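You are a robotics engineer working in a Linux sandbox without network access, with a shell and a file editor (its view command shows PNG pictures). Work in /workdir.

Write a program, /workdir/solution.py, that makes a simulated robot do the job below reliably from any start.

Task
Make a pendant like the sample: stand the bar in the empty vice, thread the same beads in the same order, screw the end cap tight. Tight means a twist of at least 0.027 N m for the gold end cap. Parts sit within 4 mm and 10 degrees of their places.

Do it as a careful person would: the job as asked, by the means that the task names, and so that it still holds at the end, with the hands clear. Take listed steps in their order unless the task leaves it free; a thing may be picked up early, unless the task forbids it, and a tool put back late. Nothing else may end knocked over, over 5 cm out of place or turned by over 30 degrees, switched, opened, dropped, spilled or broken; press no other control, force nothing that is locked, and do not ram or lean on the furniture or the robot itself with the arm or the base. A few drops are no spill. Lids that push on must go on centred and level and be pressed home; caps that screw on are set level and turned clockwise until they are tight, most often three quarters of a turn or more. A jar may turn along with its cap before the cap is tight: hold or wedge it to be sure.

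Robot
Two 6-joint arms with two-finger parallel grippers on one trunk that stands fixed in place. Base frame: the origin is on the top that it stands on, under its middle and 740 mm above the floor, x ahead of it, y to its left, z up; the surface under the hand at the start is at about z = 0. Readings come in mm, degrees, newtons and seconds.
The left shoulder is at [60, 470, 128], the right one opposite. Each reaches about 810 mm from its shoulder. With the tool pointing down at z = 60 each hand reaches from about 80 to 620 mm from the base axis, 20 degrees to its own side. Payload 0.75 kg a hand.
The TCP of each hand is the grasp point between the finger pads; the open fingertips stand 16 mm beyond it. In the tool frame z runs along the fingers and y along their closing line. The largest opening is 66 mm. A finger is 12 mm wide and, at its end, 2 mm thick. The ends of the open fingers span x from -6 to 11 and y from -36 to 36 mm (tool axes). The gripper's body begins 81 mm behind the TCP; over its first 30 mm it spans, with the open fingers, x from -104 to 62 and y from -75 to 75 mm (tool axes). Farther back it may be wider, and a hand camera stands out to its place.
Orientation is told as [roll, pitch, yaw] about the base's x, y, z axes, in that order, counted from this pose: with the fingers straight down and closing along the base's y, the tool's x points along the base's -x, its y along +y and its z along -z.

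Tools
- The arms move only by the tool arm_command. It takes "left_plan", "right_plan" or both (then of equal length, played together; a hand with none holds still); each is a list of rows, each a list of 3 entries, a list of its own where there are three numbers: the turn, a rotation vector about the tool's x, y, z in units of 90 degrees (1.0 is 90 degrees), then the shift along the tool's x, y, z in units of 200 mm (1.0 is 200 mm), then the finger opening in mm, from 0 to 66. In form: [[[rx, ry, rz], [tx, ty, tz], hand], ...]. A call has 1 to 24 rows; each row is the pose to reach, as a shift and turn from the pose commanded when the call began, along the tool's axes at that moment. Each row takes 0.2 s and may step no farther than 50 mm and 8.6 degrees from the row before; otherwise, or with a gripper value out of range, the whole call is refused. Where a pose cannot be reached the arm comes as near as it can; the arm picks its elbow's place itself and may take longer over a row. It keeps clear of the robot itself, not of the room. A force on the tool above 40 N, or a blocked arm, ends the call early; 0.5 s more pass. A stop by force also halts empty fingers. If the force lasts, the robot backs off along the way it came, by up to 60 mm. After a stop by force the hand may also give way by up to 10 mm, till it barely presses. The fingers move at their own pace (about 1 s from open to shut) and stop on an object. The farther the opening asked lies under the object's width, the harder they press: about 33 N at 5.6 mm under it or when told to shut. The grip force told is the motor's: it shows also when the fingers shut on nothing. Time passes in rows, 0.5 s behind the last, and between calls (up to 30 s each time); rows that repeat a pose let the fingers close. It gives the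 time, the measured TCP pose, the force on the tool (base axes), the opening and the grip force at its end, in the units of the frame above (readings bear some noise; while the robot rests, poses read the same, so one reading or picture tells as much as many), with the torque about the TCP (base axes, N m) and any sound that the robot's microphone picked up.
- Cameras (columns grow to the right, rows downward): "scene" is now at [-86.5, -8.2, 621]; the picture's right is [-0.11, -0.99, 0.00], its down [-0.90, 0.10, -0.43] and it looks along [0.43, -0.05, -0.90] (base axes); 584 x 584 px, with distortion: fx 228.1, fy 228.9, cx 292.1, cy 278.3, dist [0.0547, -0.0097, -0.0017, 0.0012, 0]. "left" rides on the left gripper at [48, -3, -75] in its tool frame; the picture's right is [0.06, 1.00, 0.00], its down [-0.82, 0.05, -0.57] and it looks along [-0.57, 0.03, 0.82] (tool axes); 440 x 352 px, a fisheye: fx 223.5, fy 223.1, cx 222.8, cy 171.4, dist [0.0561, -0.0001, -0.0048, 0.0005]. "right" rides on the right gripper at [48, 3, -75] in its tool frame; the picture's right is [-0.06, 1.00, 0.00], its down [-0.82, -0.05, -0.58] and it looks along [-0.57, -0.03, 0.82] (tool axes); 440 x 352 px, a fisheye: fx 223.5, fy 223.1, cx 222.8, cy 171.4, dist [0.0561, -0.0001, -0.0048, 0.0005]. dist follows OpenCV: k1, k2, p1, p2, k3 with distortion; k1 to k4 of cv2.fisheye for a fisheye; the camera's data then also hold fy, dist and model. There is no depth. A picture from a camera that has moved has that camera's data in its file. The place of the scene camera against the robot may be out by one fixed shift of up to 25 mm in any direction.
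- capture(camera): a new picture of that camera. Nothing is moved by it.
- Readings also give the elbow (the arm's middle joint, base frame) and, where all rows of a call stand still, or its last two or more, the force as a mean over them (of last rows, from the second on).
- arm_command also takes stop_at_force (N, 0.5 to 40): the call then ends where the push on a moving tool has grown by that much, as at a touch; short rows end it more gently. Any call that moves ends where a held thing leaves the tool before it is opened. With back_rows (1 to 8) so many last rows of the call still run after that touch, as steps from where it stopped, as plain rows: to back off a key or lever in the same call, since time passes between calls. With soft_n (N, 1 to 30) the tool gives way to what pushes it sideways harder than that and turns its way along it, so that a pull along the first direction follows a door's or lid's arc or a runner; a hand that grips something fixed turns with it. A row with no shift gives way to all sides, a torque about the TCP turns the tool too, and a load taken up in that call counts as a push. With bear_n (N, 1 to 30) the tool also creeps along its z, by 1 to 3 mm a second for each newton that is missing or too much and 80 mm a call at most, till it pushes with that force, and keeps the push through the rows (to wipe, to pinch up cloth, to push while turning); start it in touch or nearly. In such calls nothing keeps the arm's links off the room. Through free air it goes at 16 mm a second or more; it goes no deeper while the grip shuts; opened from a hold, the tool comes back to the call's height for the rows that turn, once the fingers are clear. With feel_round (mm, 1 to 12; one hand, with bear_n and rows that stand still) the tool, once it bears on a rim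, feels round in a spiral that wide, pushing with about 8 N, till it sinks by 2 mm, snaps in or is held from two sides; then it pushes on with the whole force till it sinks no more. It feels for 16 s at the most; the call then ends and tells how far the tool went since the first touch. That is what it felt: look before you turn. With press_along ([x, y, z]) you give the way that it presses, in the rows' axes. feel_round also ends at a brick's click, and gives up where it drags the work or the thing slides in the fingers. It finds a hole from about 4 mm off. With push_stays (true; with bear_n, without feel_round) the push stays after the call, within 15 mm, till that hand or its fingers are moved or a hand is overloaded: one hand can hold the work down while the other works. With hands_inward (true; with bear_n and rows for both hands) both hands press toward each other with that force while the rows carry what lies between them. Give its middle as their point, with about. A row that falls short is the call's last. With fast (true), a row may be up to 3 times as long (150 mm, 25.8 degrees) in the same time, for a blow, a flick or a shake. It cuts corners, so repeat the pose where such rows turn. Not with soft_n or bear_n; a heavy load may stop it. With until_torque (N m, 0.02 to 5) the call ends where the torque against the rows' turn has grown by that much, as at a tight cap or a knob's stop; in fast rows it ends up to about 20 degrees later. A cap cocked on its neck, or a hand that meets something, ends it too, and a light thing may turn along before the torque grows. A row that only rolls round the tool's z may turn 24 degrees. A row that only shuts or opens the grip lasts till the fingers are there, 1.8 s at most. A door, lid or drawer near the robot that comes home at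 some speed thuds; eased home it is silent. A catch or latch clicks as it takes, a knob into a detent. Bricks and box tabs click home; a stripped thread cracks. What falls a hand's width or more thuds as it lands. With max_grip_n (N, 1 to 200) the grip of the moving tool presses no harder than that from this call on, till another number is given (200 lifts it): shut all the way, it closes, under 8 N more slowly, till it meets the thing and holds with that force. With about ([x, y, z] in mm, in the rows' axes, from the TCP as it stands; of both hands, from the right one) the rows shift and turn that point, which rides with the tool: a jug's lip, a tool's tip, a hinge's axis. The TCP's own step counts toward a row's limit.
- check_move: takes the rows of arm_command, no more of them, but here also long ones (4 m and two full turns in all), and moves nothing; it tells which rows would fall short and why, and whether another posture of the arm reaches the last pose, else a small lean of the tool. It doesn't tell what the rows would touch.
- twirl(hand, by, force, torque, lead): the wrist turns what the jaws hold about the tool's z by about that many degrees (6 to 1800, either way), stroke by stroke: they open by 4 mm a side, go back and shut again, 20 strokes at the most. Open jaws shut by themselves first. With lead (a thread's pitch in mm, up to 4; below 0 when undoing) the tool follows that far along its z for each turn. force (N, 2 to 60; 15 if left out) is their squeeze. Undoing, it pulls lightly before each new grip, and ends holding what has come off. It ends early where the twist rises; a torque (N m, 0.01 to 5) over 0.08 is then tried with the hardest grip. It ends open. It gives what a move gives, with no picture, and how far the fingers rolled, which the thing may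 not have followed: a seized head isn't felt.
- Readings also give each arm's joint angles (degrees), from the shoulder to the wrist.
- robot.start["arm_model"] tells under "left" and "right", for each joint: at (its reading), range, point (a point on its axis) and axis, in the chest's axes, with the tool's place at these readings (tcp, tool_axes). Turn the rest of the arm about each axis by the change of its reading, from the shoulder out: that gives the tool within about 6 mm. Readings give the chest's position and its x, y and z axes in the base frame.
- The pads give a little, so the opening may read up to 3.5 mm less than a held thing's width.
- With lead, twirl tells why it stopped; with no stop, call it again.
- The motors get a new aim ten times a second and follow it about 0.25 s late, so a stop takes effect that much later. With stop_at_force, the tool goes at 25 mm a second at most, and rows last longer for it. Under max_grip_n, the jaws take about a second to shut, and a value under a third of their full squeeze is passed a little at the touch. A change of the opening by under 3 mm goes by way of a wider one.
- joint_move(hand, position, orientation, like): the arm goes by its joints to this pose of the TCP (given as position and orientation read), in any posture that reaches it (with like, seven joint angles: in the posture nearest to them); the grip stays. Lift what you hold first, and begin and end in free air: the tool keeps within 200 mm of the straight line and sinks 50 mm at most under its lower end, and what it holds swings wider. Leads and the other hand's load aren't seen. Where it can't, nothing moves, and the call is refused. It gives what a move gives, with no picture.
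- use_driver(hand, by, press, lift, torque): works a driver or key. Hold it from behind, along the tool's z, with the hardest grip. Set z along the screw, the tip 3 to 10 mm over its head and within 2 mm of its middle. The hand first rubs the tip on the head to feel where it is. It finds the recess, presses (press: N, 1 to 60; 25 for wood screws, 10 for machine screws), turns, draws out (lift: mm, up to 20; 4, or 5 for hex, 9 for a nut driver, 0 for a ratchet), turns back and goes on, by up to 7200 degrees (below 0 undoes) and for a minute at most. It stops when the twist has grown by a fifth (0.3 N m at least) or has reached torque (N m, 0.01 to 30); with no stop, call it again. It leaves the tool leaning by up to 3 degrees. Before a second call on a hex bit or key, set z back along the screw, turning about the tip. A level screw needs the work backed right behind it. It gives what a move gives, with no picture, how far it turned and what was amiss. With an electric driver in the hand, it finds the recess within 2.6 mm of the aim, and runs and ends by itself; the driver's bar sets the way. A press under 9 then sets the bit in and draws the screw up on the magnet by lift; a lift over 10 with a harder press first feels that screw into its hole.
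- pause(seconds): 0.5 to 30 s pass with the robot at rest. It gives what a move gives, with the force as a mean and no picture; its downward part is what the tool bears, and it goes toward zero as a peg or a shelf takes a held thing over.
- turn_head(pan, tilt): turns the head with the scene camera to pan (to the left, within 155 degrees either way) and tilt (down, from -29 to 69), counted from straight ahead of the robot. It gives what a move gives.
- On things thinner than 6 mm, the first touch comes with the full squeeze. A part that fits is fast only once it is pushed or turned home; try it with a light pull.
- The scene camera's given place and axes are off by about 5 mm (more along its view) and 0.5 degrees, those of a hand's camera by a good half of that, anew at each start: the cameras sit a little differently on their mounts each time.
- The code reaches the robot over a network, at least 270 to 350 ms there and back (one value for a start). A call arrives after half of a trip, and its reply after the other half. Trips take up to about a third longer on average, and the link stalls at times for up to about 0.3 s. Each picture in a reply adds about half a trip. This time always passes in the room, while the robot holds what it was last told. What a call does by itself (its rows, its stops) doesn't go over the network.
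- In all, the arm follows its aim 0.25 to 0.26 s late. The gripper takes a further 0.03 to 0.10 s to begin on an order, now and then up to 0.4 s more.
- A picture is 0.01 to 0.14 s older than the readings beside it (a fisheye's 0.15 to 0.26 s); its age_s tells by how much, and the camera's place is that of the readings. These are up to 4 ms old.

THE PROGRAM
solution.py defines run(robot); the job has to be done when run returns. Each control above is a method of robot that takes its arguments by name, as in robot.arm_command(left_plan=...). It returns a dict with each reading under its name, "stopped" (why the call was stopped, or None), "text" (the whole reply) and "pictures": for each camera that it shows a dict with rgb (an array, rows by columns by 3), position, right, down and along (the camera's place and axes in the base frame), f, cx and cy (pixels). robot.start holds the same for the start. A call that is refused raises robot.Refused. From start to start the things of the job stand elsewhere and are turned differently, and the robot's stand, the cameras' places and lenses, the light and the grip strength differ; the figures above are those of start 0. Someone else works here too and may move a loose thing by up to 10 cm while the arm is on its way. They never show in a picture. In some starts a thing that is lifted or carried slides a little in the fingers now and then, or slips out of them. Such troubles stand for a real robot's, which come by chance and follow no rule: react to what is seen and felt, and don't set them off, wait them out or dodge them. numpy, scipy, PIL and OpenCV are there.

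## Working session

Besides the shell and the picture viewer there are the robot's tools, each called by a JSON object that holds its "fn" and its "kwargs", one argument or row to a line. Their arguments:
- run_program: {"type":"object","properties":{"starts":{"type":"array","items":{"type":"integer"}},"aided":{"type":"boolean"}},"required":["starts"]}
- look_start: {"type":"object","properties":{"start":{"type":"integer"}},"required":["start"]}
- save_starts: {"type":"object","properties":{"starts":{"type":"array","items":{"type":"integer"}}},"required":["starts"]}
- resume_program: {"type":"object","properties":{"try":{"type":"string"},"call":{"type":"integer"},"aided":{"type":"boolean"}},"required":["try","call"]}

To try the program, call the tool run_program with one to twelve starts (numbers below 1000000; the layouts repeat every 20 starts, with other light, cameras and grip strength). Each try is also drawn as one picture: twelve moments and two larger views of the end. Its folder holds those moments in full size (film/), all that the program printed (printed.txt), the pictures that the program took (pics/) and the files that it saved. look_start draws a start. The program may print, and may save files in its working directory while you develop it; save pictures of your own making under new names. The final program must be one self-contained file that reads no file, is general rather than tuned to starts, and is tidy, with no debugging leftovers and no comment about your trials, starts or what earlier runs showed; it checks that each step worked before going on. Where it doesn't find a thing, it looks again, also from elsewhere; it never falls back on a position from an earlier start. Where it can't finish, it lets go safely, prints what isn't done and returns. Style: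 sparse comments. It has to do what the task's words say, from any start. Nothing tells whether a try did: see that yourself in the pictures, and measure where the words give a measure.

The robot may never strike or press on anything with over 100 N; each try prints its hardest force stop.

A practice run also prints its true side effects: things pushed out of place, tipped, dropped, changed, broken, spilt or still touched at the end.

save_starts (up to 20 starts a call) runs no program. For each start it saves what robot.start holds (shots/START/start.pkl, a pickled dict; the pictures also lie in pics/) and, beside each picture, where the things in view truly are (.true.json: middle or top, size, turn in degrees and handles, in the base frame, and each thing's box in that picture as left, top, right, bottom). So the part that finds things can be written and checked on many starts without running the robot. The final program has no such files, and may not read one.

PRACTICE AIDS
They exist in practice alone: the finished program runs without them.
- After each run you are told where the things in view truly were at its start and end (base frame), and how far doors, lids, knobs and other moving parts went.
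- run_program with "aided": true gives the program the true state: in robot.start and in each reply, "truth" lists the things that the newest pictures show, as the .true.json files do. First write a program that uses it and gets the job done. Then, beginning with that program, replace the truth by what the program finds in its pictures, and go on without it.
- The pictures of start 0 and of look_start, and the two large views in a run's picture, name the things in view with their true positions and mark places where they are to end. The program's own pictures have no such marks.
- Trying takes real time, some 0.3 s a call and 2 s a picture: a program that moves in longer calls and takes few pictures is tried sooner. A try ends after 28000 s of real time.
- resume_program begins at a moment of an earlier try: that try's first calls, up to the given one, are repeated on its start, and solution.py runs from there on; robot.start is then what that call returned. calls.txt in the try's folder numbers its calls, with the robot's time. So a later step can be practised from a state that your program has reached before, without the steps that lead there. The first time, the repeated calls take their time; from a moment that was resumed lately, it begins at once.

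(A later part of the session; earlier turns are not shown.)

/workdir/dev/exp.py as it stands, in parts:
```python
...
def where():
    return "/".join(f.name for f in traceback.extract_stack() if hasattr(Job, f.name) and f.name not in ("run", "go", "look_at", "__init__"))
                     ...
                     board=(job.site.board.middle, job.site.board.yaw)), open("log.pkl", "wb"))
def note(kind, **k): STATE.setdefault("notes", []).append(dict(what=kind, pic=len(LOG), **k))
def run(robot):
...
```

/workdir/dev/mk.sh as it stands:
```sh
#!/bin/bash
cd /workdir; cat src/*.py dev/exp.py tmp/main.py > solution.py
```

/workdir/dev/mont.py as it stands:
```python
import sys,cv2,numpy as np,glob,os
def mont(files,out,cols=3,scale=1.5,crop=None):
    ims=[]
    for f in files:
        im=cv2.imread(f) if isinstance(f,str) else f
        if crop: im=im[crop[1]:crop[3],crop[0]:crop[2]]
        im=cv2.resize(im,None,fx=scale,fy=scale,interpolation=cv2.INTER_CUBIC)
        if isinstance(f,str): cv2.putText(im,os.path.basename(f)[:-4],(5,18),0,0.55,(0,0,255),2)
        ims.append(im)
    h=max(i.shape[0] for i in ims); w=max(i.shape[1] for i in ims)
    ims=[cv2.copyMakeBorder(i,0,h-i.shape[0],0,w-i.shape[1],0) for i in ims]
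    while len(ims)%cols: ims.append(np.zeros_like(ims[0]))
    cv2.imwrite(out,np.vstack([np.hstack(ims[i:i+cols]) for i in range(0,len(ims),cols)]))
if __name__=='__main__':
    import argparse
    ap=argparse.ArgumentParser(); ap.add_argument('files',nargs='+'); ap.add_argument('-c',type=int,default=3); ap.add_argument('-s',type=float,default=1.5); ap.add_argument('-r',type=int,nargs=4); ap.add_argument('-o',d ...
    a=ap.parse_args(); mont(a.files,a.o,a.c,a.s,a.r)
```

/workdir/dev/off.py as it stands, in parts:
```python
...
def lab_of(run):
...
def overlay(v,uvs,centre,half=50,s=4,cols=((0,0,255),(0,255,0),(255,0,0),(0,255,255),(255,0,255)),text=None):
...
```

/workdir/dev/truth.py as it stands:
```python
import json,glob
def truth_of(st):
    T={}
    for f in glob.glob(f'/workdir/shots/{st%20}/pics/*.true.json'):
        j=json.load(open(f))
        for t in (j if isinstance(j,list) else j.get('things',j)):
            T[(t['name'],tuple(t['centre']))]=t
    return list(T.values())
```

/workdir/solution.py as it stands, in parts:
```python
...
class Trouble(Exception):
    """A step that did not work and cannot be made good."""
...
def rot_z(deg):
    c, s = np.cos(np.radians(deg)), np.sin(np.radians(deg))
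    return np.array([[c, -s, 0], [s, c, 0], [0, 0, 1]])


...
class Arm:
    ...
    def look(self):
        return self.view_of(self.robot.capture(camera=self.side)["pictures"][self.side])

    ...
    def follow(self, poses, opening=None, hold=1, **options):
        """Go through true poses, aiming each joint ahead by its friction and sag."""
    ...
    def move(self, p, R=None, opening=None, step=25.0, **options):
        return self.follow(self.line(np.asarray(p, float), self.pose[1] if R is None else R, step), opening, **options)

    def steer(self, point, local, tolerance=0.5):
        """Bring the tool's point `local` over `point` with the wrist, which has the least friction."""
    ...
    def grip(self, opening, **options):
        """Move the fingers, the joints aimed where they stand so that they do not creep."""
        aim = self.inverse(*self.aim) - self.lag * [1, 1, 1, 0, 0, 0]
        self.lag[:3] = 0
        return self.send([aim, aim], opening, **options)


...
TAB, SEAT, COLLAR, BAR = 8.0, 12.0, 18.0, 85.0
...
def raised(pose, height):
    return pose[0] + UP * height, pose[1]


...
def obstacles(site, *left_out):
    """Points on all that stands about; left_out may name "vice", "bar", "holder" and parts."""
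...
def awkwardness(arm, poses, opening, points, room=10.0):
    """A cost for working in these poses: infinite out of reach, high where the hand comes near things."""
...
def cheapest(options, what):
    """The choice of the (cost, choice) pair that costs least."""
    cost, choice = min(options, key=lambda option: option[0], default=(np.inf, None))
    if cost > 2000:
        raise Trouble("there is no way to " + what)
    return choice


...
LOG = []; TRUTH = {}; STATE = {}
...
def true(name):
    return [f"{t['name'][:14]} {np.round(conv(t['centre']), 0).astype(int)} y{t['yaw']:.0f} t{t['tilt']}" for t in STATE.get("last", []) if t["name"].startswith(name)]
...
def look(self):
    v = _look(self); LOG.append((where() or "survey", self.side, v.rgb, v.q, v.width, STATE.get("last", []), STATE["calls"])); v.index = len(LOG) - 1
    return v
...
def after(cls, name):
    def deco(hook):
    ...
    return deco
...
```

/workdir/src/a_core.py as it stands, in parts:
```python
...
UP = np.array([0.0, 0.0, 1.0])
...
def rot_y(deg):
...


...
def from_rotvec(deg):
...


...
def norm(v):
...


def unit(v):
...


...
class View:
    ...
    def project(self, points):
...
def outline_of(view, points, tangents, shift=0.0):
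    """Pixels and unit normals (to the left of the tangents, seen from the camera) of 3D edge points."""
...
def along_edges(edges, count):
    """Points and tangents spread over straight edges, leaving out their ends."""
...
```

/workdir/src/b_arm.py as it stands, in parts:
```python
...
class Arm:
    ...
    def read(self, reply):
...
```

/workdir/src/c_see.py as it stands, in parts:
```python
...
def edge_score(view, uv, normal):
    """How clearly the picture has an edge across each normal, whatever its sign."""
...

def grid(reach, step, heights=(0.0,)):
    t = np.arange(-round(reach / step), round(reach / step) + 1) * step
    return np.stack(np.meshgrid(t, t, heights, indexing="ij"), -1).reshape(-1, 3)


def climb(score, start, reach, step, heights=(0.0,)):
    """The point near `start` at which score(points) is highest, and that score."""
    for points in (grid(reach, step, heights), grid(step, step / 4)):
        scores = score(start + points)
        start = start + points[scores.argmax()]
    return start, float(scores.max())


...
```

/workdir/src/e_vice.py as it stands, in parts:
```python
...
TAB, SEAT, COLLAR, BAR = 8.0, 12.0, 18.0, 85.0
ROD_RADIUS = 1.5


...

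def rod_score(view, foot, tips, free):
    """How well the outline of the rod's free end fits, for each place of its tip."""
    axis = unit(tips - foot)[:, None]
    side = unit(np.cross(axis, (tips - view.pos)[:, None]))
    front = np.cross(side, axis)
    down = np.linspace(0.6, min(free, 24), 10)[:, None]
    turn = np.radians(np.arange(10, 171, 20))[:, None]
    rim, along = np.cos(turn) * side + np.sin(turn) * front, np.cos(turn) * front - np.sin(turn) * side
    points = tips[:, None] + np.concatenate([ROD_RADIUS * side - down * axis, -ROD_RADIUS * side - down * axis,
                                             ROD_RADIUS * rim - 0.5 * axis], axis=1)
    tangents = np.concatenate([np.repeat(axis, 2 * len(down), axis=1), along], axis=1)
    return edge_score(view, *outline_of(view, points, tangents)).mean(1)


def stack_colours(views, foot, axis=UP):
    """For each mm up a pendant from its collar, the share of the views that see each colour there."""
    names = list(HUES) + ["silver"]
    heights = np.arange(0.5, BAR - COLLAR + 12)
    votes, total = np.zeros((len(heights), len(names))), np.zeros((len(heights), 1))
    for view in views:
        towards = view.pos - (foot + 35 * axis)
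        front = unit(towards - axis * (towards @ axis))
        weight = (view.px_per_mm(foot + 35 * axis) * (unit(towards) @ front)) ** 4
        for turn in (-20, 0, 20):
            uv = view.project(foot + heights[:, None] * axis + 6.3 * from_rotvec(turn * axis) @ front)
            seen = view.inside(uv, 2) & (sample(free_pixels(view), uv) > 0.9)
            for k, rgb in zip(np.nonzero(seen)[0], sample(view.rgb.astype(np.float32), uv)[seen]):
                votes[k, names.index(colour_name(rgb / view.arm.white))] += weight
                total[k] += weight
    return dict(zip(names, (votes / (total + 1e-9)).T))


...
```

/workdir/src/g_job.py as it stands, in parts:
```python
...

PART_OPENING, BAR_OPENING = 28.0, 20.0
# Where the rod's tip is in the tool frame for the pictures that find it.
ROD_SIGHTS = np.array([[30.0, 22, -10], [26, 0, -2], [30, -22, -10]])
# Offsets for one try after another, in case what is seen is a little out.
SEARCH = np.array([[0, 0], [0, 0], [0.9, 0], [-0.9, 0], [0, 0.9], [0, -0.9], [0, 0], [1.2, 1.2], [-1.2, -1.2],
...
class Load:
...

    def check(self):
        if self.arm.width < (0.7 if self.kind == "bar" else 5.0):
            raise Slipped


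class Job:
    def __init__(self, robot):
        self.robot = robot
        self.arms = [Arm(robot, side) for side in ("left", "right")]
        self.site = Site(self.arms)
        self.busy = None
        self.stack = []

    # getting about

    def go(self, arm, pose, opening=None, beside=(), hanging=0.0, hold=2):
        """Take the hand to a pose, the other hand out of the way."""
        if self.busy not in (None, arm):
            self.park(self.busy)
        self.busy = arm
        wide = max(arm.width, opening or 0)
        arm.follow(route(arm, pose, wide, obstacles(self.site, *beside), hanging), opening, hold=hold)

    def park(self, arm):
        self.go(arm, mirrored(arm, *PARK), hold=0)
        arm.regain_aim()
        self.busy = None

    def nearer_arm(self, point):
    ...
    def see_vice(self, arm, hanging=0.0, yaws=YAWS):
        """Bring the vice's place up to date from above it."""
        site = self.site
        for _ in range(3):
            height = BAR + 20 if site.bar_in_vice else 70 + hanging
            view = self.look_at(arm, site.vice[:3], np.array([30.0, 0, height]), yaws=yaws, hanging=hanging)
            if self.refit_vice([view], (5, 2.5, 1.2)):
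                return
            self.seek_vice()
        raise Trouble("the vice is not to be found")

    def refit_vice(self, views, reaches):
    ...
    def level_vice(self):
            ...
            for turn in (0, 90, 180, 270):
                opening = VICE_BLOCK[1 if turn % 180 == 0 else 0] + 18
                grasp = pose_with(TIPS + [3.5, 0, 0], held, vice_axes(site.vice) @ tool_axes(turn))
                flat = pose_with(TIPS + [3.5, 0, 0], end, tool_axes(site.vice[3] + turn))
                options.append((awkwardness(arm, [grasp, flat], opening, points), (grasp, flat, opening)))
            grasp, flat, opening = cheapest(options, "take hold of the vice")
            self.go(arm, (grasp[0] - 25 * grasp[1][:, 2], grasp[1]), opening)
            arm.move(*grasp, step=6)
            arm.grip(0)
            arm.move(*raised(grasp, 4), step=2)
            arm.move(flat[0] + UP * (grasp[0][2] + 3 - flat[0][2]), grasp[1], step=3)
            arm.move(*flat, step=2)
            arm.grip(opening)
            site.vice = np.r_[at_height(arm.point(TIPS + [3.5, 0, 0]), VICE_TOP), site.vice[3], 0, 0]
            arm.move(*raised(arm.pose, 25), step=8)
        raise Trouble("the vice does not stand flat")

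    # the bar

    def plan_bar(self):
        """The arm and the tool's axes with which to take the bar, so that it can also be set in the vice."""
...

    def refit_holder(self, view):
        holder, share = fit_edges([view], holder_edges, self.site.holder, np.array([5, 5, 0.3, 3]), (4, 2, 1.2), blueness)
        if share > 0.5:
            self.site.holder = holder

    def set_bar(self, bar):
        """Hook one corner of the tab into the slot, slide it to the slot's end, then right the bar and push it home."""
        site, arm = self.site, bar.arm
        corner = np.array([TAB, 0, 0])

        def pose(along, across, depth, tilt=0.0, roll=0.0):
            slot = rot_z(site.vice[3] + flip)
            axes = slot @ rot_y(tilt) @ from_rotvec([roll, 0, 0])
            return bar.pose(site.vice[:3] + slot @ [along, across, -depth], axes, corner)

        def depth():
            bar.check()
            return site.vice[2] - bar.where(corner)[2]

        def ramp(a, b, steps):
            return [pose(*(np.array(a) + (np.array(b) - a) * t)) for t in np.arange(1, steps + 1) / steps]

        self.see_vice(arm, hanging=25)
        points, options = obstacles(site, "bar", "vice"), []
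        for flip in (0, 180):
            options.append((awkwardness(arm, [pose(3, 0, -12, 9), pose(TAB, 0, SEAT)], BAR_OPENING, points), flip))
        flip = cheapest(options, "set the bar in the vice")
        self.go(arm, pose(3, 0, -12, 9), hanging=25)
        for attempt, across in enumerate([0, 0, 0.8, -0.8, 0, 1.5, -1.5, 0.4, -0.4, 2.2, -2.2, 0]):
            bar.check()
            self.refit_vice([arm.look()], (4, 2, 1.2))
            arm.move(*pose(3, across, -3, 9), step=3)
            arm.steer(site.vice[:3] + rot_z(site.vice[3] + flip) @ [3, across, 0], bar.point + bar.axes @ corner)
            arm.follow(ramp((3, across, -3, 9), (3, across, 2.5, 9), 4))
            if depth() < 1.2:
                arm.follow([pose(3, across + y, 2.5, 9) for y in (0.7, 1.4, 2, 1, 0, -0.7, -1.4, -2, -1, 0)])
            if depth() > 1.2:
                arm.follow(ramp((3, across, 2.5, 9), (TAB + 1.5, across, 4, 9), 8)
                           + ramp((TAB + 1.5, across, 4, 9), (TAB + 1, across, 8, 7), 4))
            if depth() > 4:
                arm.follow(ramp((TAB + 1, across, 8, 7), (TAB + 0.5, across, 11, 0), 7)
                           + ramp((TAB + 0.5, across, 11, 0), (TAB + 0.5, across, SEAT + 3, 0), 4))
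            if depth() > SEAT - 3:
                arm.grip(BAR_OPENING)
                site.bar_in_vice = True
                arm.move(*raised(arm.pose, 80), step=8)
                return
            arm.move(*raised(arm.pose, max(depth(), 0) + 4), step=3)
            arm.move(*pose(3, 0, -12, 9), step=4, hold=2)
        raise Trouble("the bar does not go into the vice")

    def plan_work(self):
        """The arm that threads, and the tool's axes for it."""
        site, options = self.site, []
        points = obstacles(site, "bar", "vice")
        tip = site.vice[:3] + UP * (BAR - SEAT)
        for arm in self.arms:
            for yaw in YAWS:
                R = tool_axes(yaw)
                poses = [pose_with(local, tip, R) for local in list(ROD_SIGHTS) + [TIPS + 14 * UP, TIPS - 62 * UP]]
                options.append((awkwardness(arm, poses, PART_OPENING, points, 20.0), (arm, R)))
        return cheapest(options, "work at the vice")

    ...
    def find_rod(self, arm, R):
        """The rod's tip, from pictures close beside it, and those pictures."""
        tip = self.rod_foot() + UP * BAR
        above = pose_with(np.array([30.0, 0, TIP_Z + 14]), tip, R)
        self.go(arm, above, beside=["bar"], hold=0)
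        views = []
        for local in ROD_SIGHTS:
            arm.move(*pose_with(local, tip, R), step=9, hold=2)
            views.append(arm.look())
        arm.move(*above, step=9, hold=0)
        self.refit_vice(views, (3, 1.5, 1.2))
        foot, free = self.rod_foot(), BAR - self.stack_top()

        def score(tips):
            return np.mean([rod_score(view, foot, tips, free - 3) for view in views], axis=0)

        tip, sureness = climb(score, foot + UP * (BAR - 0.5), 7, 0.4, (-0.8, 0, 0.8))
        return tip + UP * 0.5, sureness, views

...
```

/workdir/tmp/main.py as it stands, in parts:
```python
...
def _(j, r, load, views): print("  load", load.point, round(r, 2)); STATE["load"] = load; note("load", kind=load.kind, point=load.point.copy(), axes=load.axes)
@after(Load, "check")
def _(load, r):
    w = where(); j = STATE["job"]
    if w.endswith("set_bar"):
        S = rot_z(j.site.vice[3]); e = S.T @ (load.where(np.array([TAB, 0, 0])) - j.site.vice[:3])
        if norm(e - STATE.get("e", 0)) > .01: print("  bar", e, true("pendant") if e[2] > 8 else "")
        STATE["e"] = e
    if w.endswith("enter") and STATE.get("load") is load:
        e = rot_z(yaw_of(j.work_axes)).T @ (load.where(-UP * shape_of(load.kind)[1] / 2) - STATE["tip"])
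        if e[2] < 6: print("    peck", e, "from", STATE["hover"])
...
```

View /workdir/tmp/m.png

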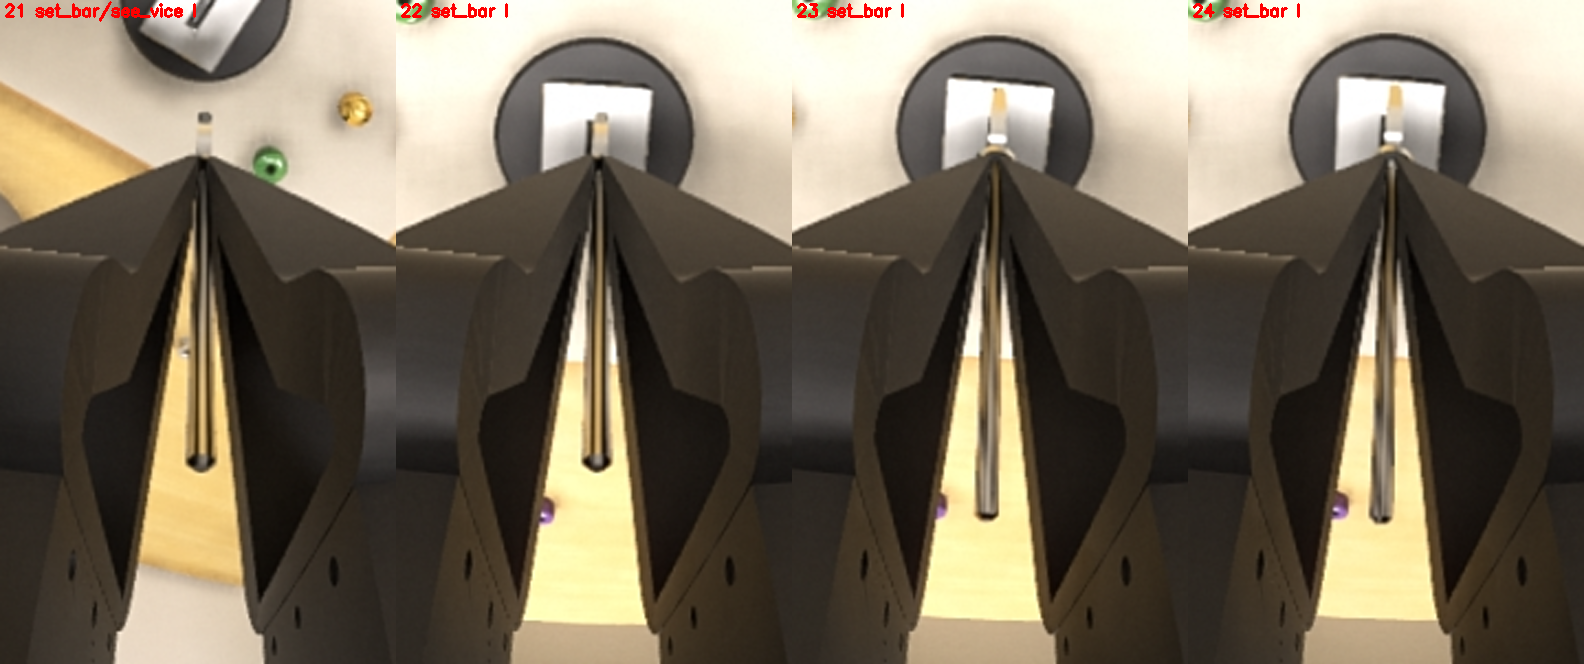

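```bash
cd /workdir && python3 - <<'E'
import re
s=open('src/e_vice.py').read()
s=s.replace('''def stack_colours(''','''def tab_edges(eye):
    """Points and tangents on the edges of the bar's tab that can be seen from `eye`, in the bar's frame."""
    size, middle = np.array([TAB, ROD_RADIUS, TAB]), UP * TAB
    facing = lambda k, sign: sign * (eye - middle)[k] > size[k]
    edges = []
    for k, i, j in ((0, 1, 2), (1, 2, 0), (2, 0, 1)):
        for a, b in ((1, 1), (1, -1), (-1, 1), (-1, -1)):
            if facing(i, a) or facing(j, b):
                point = middle + size * (a * np.eye(3)[i] + b * np.eye(3)[j])
                edges.append((point - size * np.eye(3)[k], point + size * np.eye(3)[k]))
    return along_edges(edges, 4)


def bar_score(view, feet, axes):
    """How well the tab and the rod's end fit, for a bar with these axes at each place of its foot."""
    points, tangents = tab_edges(axes.T @ (view.pos - feet.mean(0)))
    tab = edge_score(view, *outline_of(view, feet[:, None] + points @ axes.T, tangents @ axes.T)).mean(1)
    return tab + rod_score(view, feet, feet + axes @ UP * (BAR - 0.5), 12)


def stack_colours(''')
open('src/e_vice.py','w').write(s)
s=open('dev/exp.py').read()
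s=s.replace('def note(kind, **k): STATE.setdefault("notes", []).append(dict(what=kind,','def note(what, **k): STATE.setdefault("notes", []).append(dict(what=what,')
open('dev/exp.py','w').write(s)
E
cat > tmp/t1.py <<'E'
exec(open('/workdir/dev/off.py').read())
import time
ims=[]
for run,ks in (('019_start5',(21,22,23,24,25,29)),('019_start8',(23,25,28,29))):
    arms,views,conv=lab_of(run)
    for k in ks:
        v=views[k]; p,R=v.tool; t0=time.time()
        axes0=np.diag([1.,-1,-1]); foot0=np.array([3.5,0,37.]); pin=np.array([3.5,0,9.])
        best=[]
        sh=np.stack(np.meshgrid(np.arange(-2,2.1,.5),[-.4,0,.4],np.arange(-2,8.1,.5),indexing='ij'),-1).reshape(-1,3)
        for a in np.arange(-25,26,1.):
          for r in (-1,0,1):
            T=rot_y(a)@from_rotvec([r,0,0]); feet=pin+T@(foot0-pin)+sh
            sc=bar_score(v,p+feet@R.T,R@T@axes0)-0.03*sh[:,0]**2-0.01*abs(sh[:,2])
            best.append((sc.max(),a,r,sh[sc.argmax()],feet[sc.argmax()],T))
        best.sort(key=lambda b:-b[0]); b=best[0]
        print(run,k,np.round(b[0],2),b[1:5],[ (round(x[0],2),x[1]) for x in best[1:6]],[ (t['tilt']) for t in v.truth if t['name'].startswith('pend')],round(time.time()-t0,1))
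        F=p+R@b[4]; A=R@b[5]@axes0; pts,_=tab_edges(A.T@(v.pos-F))
        ims.append(overlay(v,[v.project(F+pts@A.T),v.project(F+A@UP*BAR)],v.project(F+A@UP*8),25,6))
        ims.append(overlay(v,[v.project(F+pts@A.T),v.project(F+A@UP*BAR)],v.project(F+A@UP*BAR),25,6))
mont(ims,'/workdir/tmp/m.png',6,.85)
E
python3 tmp/t1.py
```

```text
019_start5 21 3.22 (np.float64(1.0), 0, array([-0.5,  0.4,  0. ]), array([ 3.49,  0.4 , 37.  ])) [(np.float64(3.15), np.float64(-1.0)), (np.float64(3.12), np.float64(0.0)), (np.float64(2.99), np.float64(4.0)), (np.float64(2.95), np.float64(2.0)), (np.float64(2.91), np.float64(5.0))] [1] 1.5
019_start5 22 3.12 (np.float64(1.0), 0, array([-0.5,  0.4,  0. ]), array([ 3.49,  0.4 , 37.  ])) [(np.float64(3.05), np.float64(0.0)), (np.float64(3.03), np.float64(8.0)), (np.float64(3.02), np.float64(8.0)), (np.float64(3.01), np.float64(4.0)), (np.float64(3.01), np.float64(7.0))] [9] 1.4
019_start5 23 2.95 (np.float64(15.0), 0, array([ 0.5,  0.4, -2. ]), array([11.25,  0.4 , 34.05])) [(np.float64(2.89), np.float64(17.0)), (np.float64(2.88), np.float64(16.0)), (np.float64(2.84), np.float64(14.0)), (np.float64(2.83), np.float64(18.0)), (np.float64(2.81), np.float64(19.0))] [24] 1.4
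019_start5 24 3.08 (np.float64(20.0), 0, array([-1. ,  0.4, -1.5]), array([12.08,  0.4 , 33.81])) [(np.float64(3.08), np.float64(17.0)), (np.float64(3.07), np.float64(19.0)), (np.float64(3.07), np.float64(18.0)), (np.float64(3.0), np.float64(16.0)), (np.float64(2.99), np.float64(21.0))] [26] 1.4
019_start5 25 3.07 (np.float64(17.0), 0, array([-0.5,  0.4, -2. ]), array([11.19,  0.4 , 33.78])) [(np.float64(3.04), np.float64(18.0)), (np.float64(2.94), np.float64(19.0)), (np.float64(2.88), np.float64(16.0)), (np.float64(2.81), np.float64(20.0)), (np.float64(2.71), np.float64(21.0))] [26] 1.4
019_start5 29 3.06 (np.float64(19.0), 0, array([ 0. ,  0.4, -2. ]), array([12.62,  0.4 , 33.47])) [(np.float64(2.98), np.float64(20.0)), (np.float64(2.93), np.float64(18.0)), (np.float64(2.83), np.float64(21.0)), (np.float64(2.82), np.float64(17.0)), (np.float64(2.76), np.float64(15.0))] [28] 1.4
019_start8 23 2.98 (np.float64(1.0), 0, array([-1. ,  0.4, -1. ]), array([ 2.99,  0.4 , 36.  ])) [(np.float64(2.94), np.float64(0.0)), (np.float64(2.92), np.float64(2.0)), (np.float64(2.85), np.float64(3.0)), (np.float64(2.81), np.float64(-1.0)), (np.float64(2.72), np.float64(7.0))] [1] 1.3
019_start8 25 2.73 (np.float64(3.0), 0, array([-0.5,  0.4,  0. ]), array([ 4.47,  0.4 , 36.96])) [(np.float64(2.73), np.float64(2.0)), (np.float64(2.69), np.float64(1.0)), (np.float64(2.63), np.float64(4.0)), (np.float64(2.54), np.float64(5.0)), (np.float64(2.53), np.float64(0.0))] [1] 1.3
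019_start8 28 3.29 (np.float64(0.0), 0, array([ 0. ,  0.4, -2. ]), array([ 3.5,  0.4, 35. ])) [(np.float64(3.24), np.float64(1.0)), (np.float64(3.18), np.float64(2.0)), (np.float64(3.04), np.float64(-1.0)), (np.float64(2.96), np.float64(3.0)), (np.float64(2.86), np.float64(5.0))] [0] 1.4
019_start8 29 3.16 (np.float64(0.0), 0, array([ 0. ,  0.4, -2. ]), array([ 3.5,  0.4, 35. ])) [(np.float64(3.11), np.float64(1.0)), (np.float64(3.05), np.float64(2.0)), (np.float64(2.94), np.float64(-1.0)), (np.float64(2.89), np.float64(3.0)), (np.float64(2.87), np.float64(2.0))] [9] 1.5
```

View /workdir/tmp/m.png

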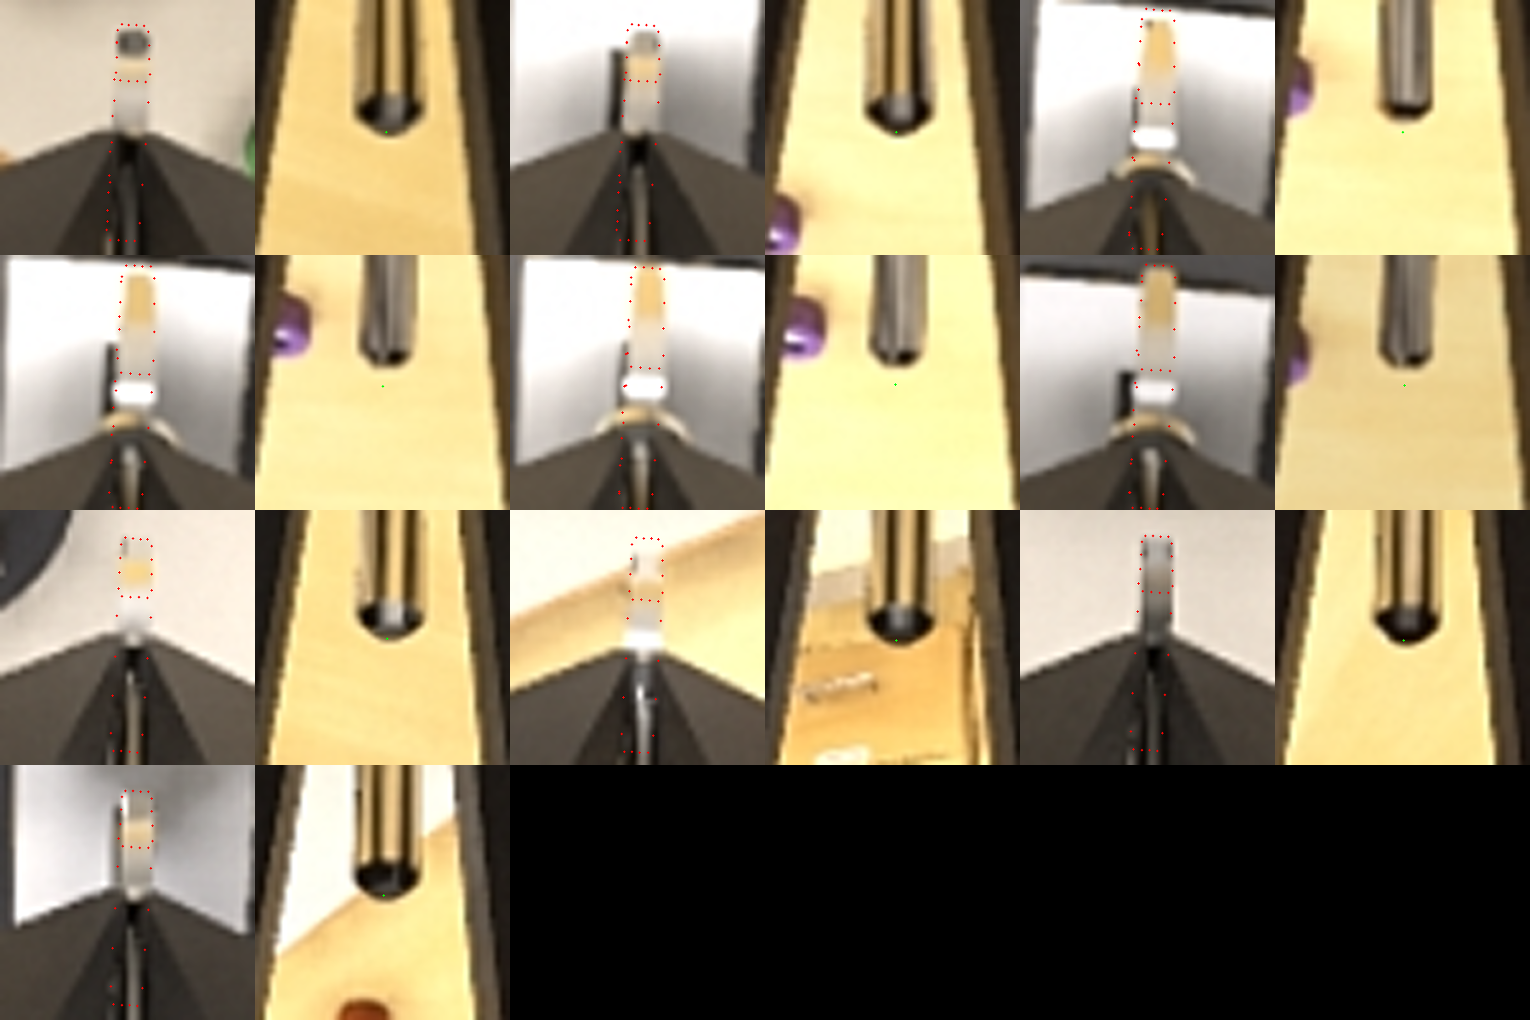

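```bash
cd /workdir && python3 - <<'E'
s=open('src/e_vice.py').read()
a=s.index('def rod_score'); b=s.index('def tab_edges')
s=s[:a]+'''def rod_score(view, foot, tips, free):
    """How well the outline of the rod's free, chamfered end fits, for each place of its tip."""
    axis, sight = unit(tips - foot)[:, None], unit(tips - view.pos)[:, None]
    side = unit(np.cross(axis, sight))
    turn = np.radians(np.arange(10, 171, 20))[:, None]
    normal = np.cos(turn) * side + np.sin(turn) * np.cross(sight, side)
    rise = (normal * axis).sum(-1, keepdims=True)
    out = unit(normal - rise * axis)
    end = np.where(rise < 0.707, ROD_RADIUS * out - CHAMFER * axis, (ROD_RADIUS - CHAMFER) * out)
    down = np.linspace(1.2, min(free, 24), 10)[:, None] * axis
    points = tips[:, None] + np.concatenate([ROD_RADIUS * side - down, -ROD_RADIUS * side - down, end], axis=1)
    tangents = np.concatenate([down, down, np.cross(normal, sight)], axis=1)
    return edge_score(view, *outline_of(view, points, tangents)).mean(1)


'''+s[b:]
a=s.index('def bar_score'); b=s.index('def stack_colours')
s=s[:a]+'''def bar_score(view, feet, axes):
    """How well the tab and the rod's end fit, for each place of the bar's foot with its axes."""
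    points, tangents = tab_edges(axes.mean(0).T @ (view.pos - feet.mean(0)))
    turned = axes.swapaxes(1, 2)
    tab = edge_score(view, *outline_of(view, feet[:, None] + points @ turned, tangents @ turned)).mean(1)
    return tab + rod_score(view, feet, feet + axes[..., 2] * BAR, 12)


'''+s[b:]
s=s.replace('ROD_RADIUS = 1.5\n','ROD_RADIUS, CHAMFER = 1.5, 0.7\n')
s=s.replace('size, middle = np.array([TAB, ROD_RADIUS, TAB]), UP * TAB','size, middle = np.array([TAB - 0.3, ROD_RADIUS, TAB - 0.3]), UP * TAB')
open('src/e_vice.py','w').write(s)
s=open('src/c_see.py').read()
a=s.index('def grid'); b=s.index('def climb')
s=s[:a]+'''def grid(reach, step, heights=(0.0,)):
    x, y = (np.arange(-round(r / step), round(r / step) + 1) * step for r in np.broadcast_to(reach, 2))
    return np.stack(np.meshgrid(x, y, heights, indexing="ij"), -1).reshape(-1, 3)


'''+s[b:]
open('src/c_see.py','w').write(s)
E
cat > tmp/t1.py <<'E'
exec(open('/workdir/dev/off.py').read())
import time
ims=[]
for run,ks in (('019_start5',(19,20,21,22,23,24,25,26,27,29)),('019_start8',(23,24,25,26,27,28,29))):
    arms,views,conv=lab_of(run)
    for k in ks:
        v=views[k]; p,R=v.tool; t0=time.time()
        axes0=np.diag([1.,-1,-1]); foot0=np.array([3.5,0,37.]); pin=np.array([3.5,0,9.])
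        def axes_of(feet):
            up=unit((pin-feet)*[1,0,1]); across=unit(np.cross(up,axes0[:,0]))
            return np.stack([np.cross(across,up),across,up],-1)
        f,sc=climb(lambda feet: bar_score(v,p+feet@R.T,R@axes_of(feet))-0.02*abs(norm(feet-pin)-28),foot0,(12,.8),.4,np.arange(-4,8.1,.5))
        A=axes_of(f); 
        print(run,k,round(sc,2),f,round(norm(f-pin),1),round(np.degrees(np.arcsin(-A[0,2])),1),[ (t['tilt']) for t in v.truth if t['name'].startswith('pend')],round(time.time()-t0,1))
        F=p+R@f; A=R@A; pts,_=tab_edges(A.T@(v.pos-F))
        ims.append(overlay(v,[v.project(F+pts@A.T),v.project(F+A@UP*BAR)],v.project(F+A@UP*8),25,6))
        ims.append(overlay(v,[v.project(F+pts@A.T),v.project(F+A@UP*BAR)],v.project(F+A@UP*BAR),25,6))
mont(ims,'/workdir/tmp/m.png',8,.65)
E
python3 tmp/t1.py
```

```text
019_start5 19 0.6 [-6.9  1.2 35. ] 28.0 -21.8 [2] 0.4
019_start5 20 0.53 [-5.7 -0.2 35.5] 28.1 -19.1 [2] 0.3
019_start5 21 3.26 [ 4.   0.5 37. ] 28.0 1.0 [1] 0.3
019_start5 22 3.15 [ 4.   0.5 37. ] 28.0 1.0 [9] 0.2
019_start5 23 3.42 [11.4  0.6 35. ] 27.2 16.9 [24] 0.2
019_start5 24 3.51 [11.8  0.6 35. ] 27.3 17.7 [26] 0.2
019_start5 25 3.37 [11.4  0.5 35. ] 27.2 16.9 [26] 0.2
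019_start5 26 3.46 [11.4  0.6 35. ] 27.2 16.9 [26] 0.3
019_start5 27 3.36 [12.   0.5 34.5] 26.9 18.4 [27] 0.2
019_start5 29 3.38 [13.2  0.5 34.5] 27.3 20.8 [28] 0.2
019_start8 23 3.1 [ 3.8  0.4 35.5] 26.5 0.6 [1] 0.2
019_start8 24 2.84 [ 5.1  0.4 37. ] 28.0 3.3 [12] 0.2
019_start8 25 2.82 [ 4.6  0.4 36.5] 27.5 2.3 [1] 0.2
019_start8 26 2.64 [ 3.6  0.4 35.5] 26.5 0.2 [16] 0.2
019_start8 27 3.02 [ 7.   0.7 38.5] 29.7 6.8 [0] 0.2
019_start8 28 3.36 [ 3.   0.4 34.5] 25.5 -1.1 [0] 0.2
019_start8 29 3.21 [ 3.4  0.4 35. ] 26.0 -0.2 [9] 0.2
```

```bash
cd /workdir && python3 - <<'E'
s=open('src/g_job.py').read()
s=s.replace('''    def check(self):
        if self.arm.width < (0.7 if self.kind == "bar" else 5.0):
            raise Slipped
''','''    def check(self):
        if self.arm.width < 5.0:
            raise Slipped


class Bar(Load):
    """The bar in the hand. Its point is its foot; it can slide and swivel between the pads."""

    def __init__(self, arm, foot, axes):
        super().__init__(arm, "bar", foot, axes)
        self.pin = self.point + self.axes @ UP * PIN

    def axes_for(self, feet):
        up = unit((self.pin - feet) * [1, 0, 1])
        across = unit(np.cross(up, self.axes[:, 0]))
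        return np.stack([np.cross(across, up), across, up], -1)

    def see(self, views):
        def score(feet):
            fits = [bar_score(view, view.tool[0] + feet @ view.tool[1].T, view.tool[1] @ self.axes_for(feet))
                    for view in views]
            return np.mean(fits, axis=0) - 0.03 * norm(feet - self.point)

        foot, sureness = climb(score, self.point * [1, 0, 1], (12, 0.8), 0.4, np.arange(-4, 10.1, 0.5))
        if sureness < 1.2:
            raise Slipped
        self.point, self.axes = foot, self.axes_for(foot)
''')
s=s.replace('''PART_OPENING, BAR_OPENING = 28.0, 20.0
''','''PART_OPENING, BAR_OPENING = 28.0, 20.0
# How far above its foot the pads pinch the bar.
PIN = 28.0
''')
a=s.index('            arm.grip(0)\n            if 0.7 < arm.width < 4:'); b=s.index('    def refit_holder')
s=s[:a]+'''            arm.grip(0)
            bar = Bar(arm, site.holder[:3] - UP * SEAT, rot_z(site.holder[3]))
            arm.move(*raised(arm.pose, 24), step=3, hold=2)
            try:
                bar.see([arm.look()])
                return bar
            except Slipped:
                arm.grip(BAR_OPENING)
                arm.move(*raised(grasp, 80), step=8)
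        raise Trouble("the bar is not in its holder")

'''+s[b:]
a=s.index('    def set_bar'); b=s.index('    def plan_work')
s=s[:a]+'''    def set_bar(self, bar):
        """Hook one corner of the tab into the slot, slide it to the slot's end, then right the bar and push it home."""
        site, arm = self.site, bar.arm
        corner = np.array([TAB, 0, 0])

        def pose(along, across, depth, tilt):
            slot = rot_z(site.vice[3] + flip)
            return bar.pose(site.vice[:3] + slot @ [along, across, -depth], slot @ rot_y(tilt), corner)

        def reached():
            return rot_z(site.vice[3] + flip).T @ (bar.where(corner) - site.vice[:3]) * [1, 1, -1]

        def ramp(a, b, steps):
            return [pose(*(np.array(a) + (np.array(b) - a) * t)) for t in np.arange(1, steps + 1) / steps]

        views = [self.see_vice(arm, hanging=25)]
        bar.see(views)
        points, options = obstacles(site, "bar", "vice"), []
        for flip in (0, 180):
            options.append((awkwardness(arm, [pose(5, 0, -12, 12), pose(TAB, 0, SEAT, 0)], BAR_OPENING, points), flip))
        flip = cheapest(options, "set the bar in the vice")
        self.go(arm, pose(5, 0, -12, 12), hanging=25)
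        for across in (0, 0, 0.8, -0.8, 0, 1.5, -1.5, 0.4, -0.4, 2.2, -2.2, 0):
            views.append(arm.look())
            self.refit_vice(views[-1:], (4, 2, 1.2))
            bar.see(views)
            views = []
            arm.move(*pose(5, across, -3, 12), step=3)
            arm.steer(site.vice[:3] + rot_z(site.vice[3] + flip) @ [5, across, 0], bar.point + bar.axes @ corner)
            arm.follow(ramp((5, across, -3, 12), (5, across, 3.2, 12), 4))
            if reached()[2] < 1.9:
                arm.follow([pose(5, across + y, 3.2, 12) for y in (0.7, 1.4, 2, 1, 0, -0.7, -1.4, -2, -1, 0)])
            if reached()[2] > 1.9:
                arm.follow(ramp((5, across, 3.2, 12), (TAB + 1, across, 4.2, 12), 5))
                over = max(reached()[0] - TAB, 0.5) + 1
                righted = TAB + over, across, 4.5, -np.degrees(over / PIN)
                arm.follow(ramp((TAB + over - 0.5, across, 4.2, 12), righted, 8)
                           + ramp(righted, np.add(righted, [0, 0, SEAT - 4, 0]), 5))
            if reached()[2] > SEAT - 4.5:
                arm.grip(BAR_OPENING)
                site.bar_in_vice = True
                arm.move(*raised(arm.pose, 80), step=8)
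                return
            arm.move(*raised(arm.pose, max(reached()[2], 0) + 5), step=3)
            arm.move(*pose(5, 0, -12, 12), step=4, hold=2)
        raise Trouble("the bar does not go into the vice")

'''+s[b:]
s=s.replace('''            if self.refit_vice([view], (5, 2.5, 1.2)):
                return
''','''            if self.refit_vice([view], (5, 2.5, 1.2)):
                return view
''')
s=s.replace('''        tip, sureness = climb(score, foot + UP * (BAR - 0.5), 7, 0.4, (-0.8, 0, 0.8))
        return tip + UP * 0.5, sureness, views''','''        tip, sureness = climb(score, foot + UP * BAR, 7, 0.4, np.arange(-1.5, 1.6, 0.5))
        return tip, sureness, views''')
open('src/g_job.py','w').write(s)
s=open('tmp/main.py').read()
a=s.index('@after(Load, "check")'); b=s.index('    if w.endswith("enter")')
s=s[:a]+'''@after(Bar, "see")
def _(bar, r, views): STATE["bar"] = bar; print("  bar seen", len(LOG), bar.point, round(np.degrees(np.arcsin(-bar.axes[0, 2])), 1), true("pendant"))
@after(Arm, "grip")
def _(arm, r, opening):
    if not opening: print("  grip", where(), arm.width, r[arm.side + "_grasp_force"])
@after(Arm, "follow")
def _(arm, r, *a, **k):
    j = STATE["job"]
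    if where().endswith("set_bar") and "bar" in STATE:
        e = rot_z(j.site.vice[3]).T @ (STATE["bar"].where(np.array([TAB, 0, 0])) - j.site.vice[:3])
        if e[2] < 1: print("  bar", e)
@after(Load, "check")
def _(load, r):
    w = where(); j = STATE["job"]
'''+s[b:]
open('tmp/main.py','w').write(s)
E
dev/mk.sh; python3 -c "import ast;ast.parse(open('/workdir/solution.py').read())"
```

```text
(no output)
```

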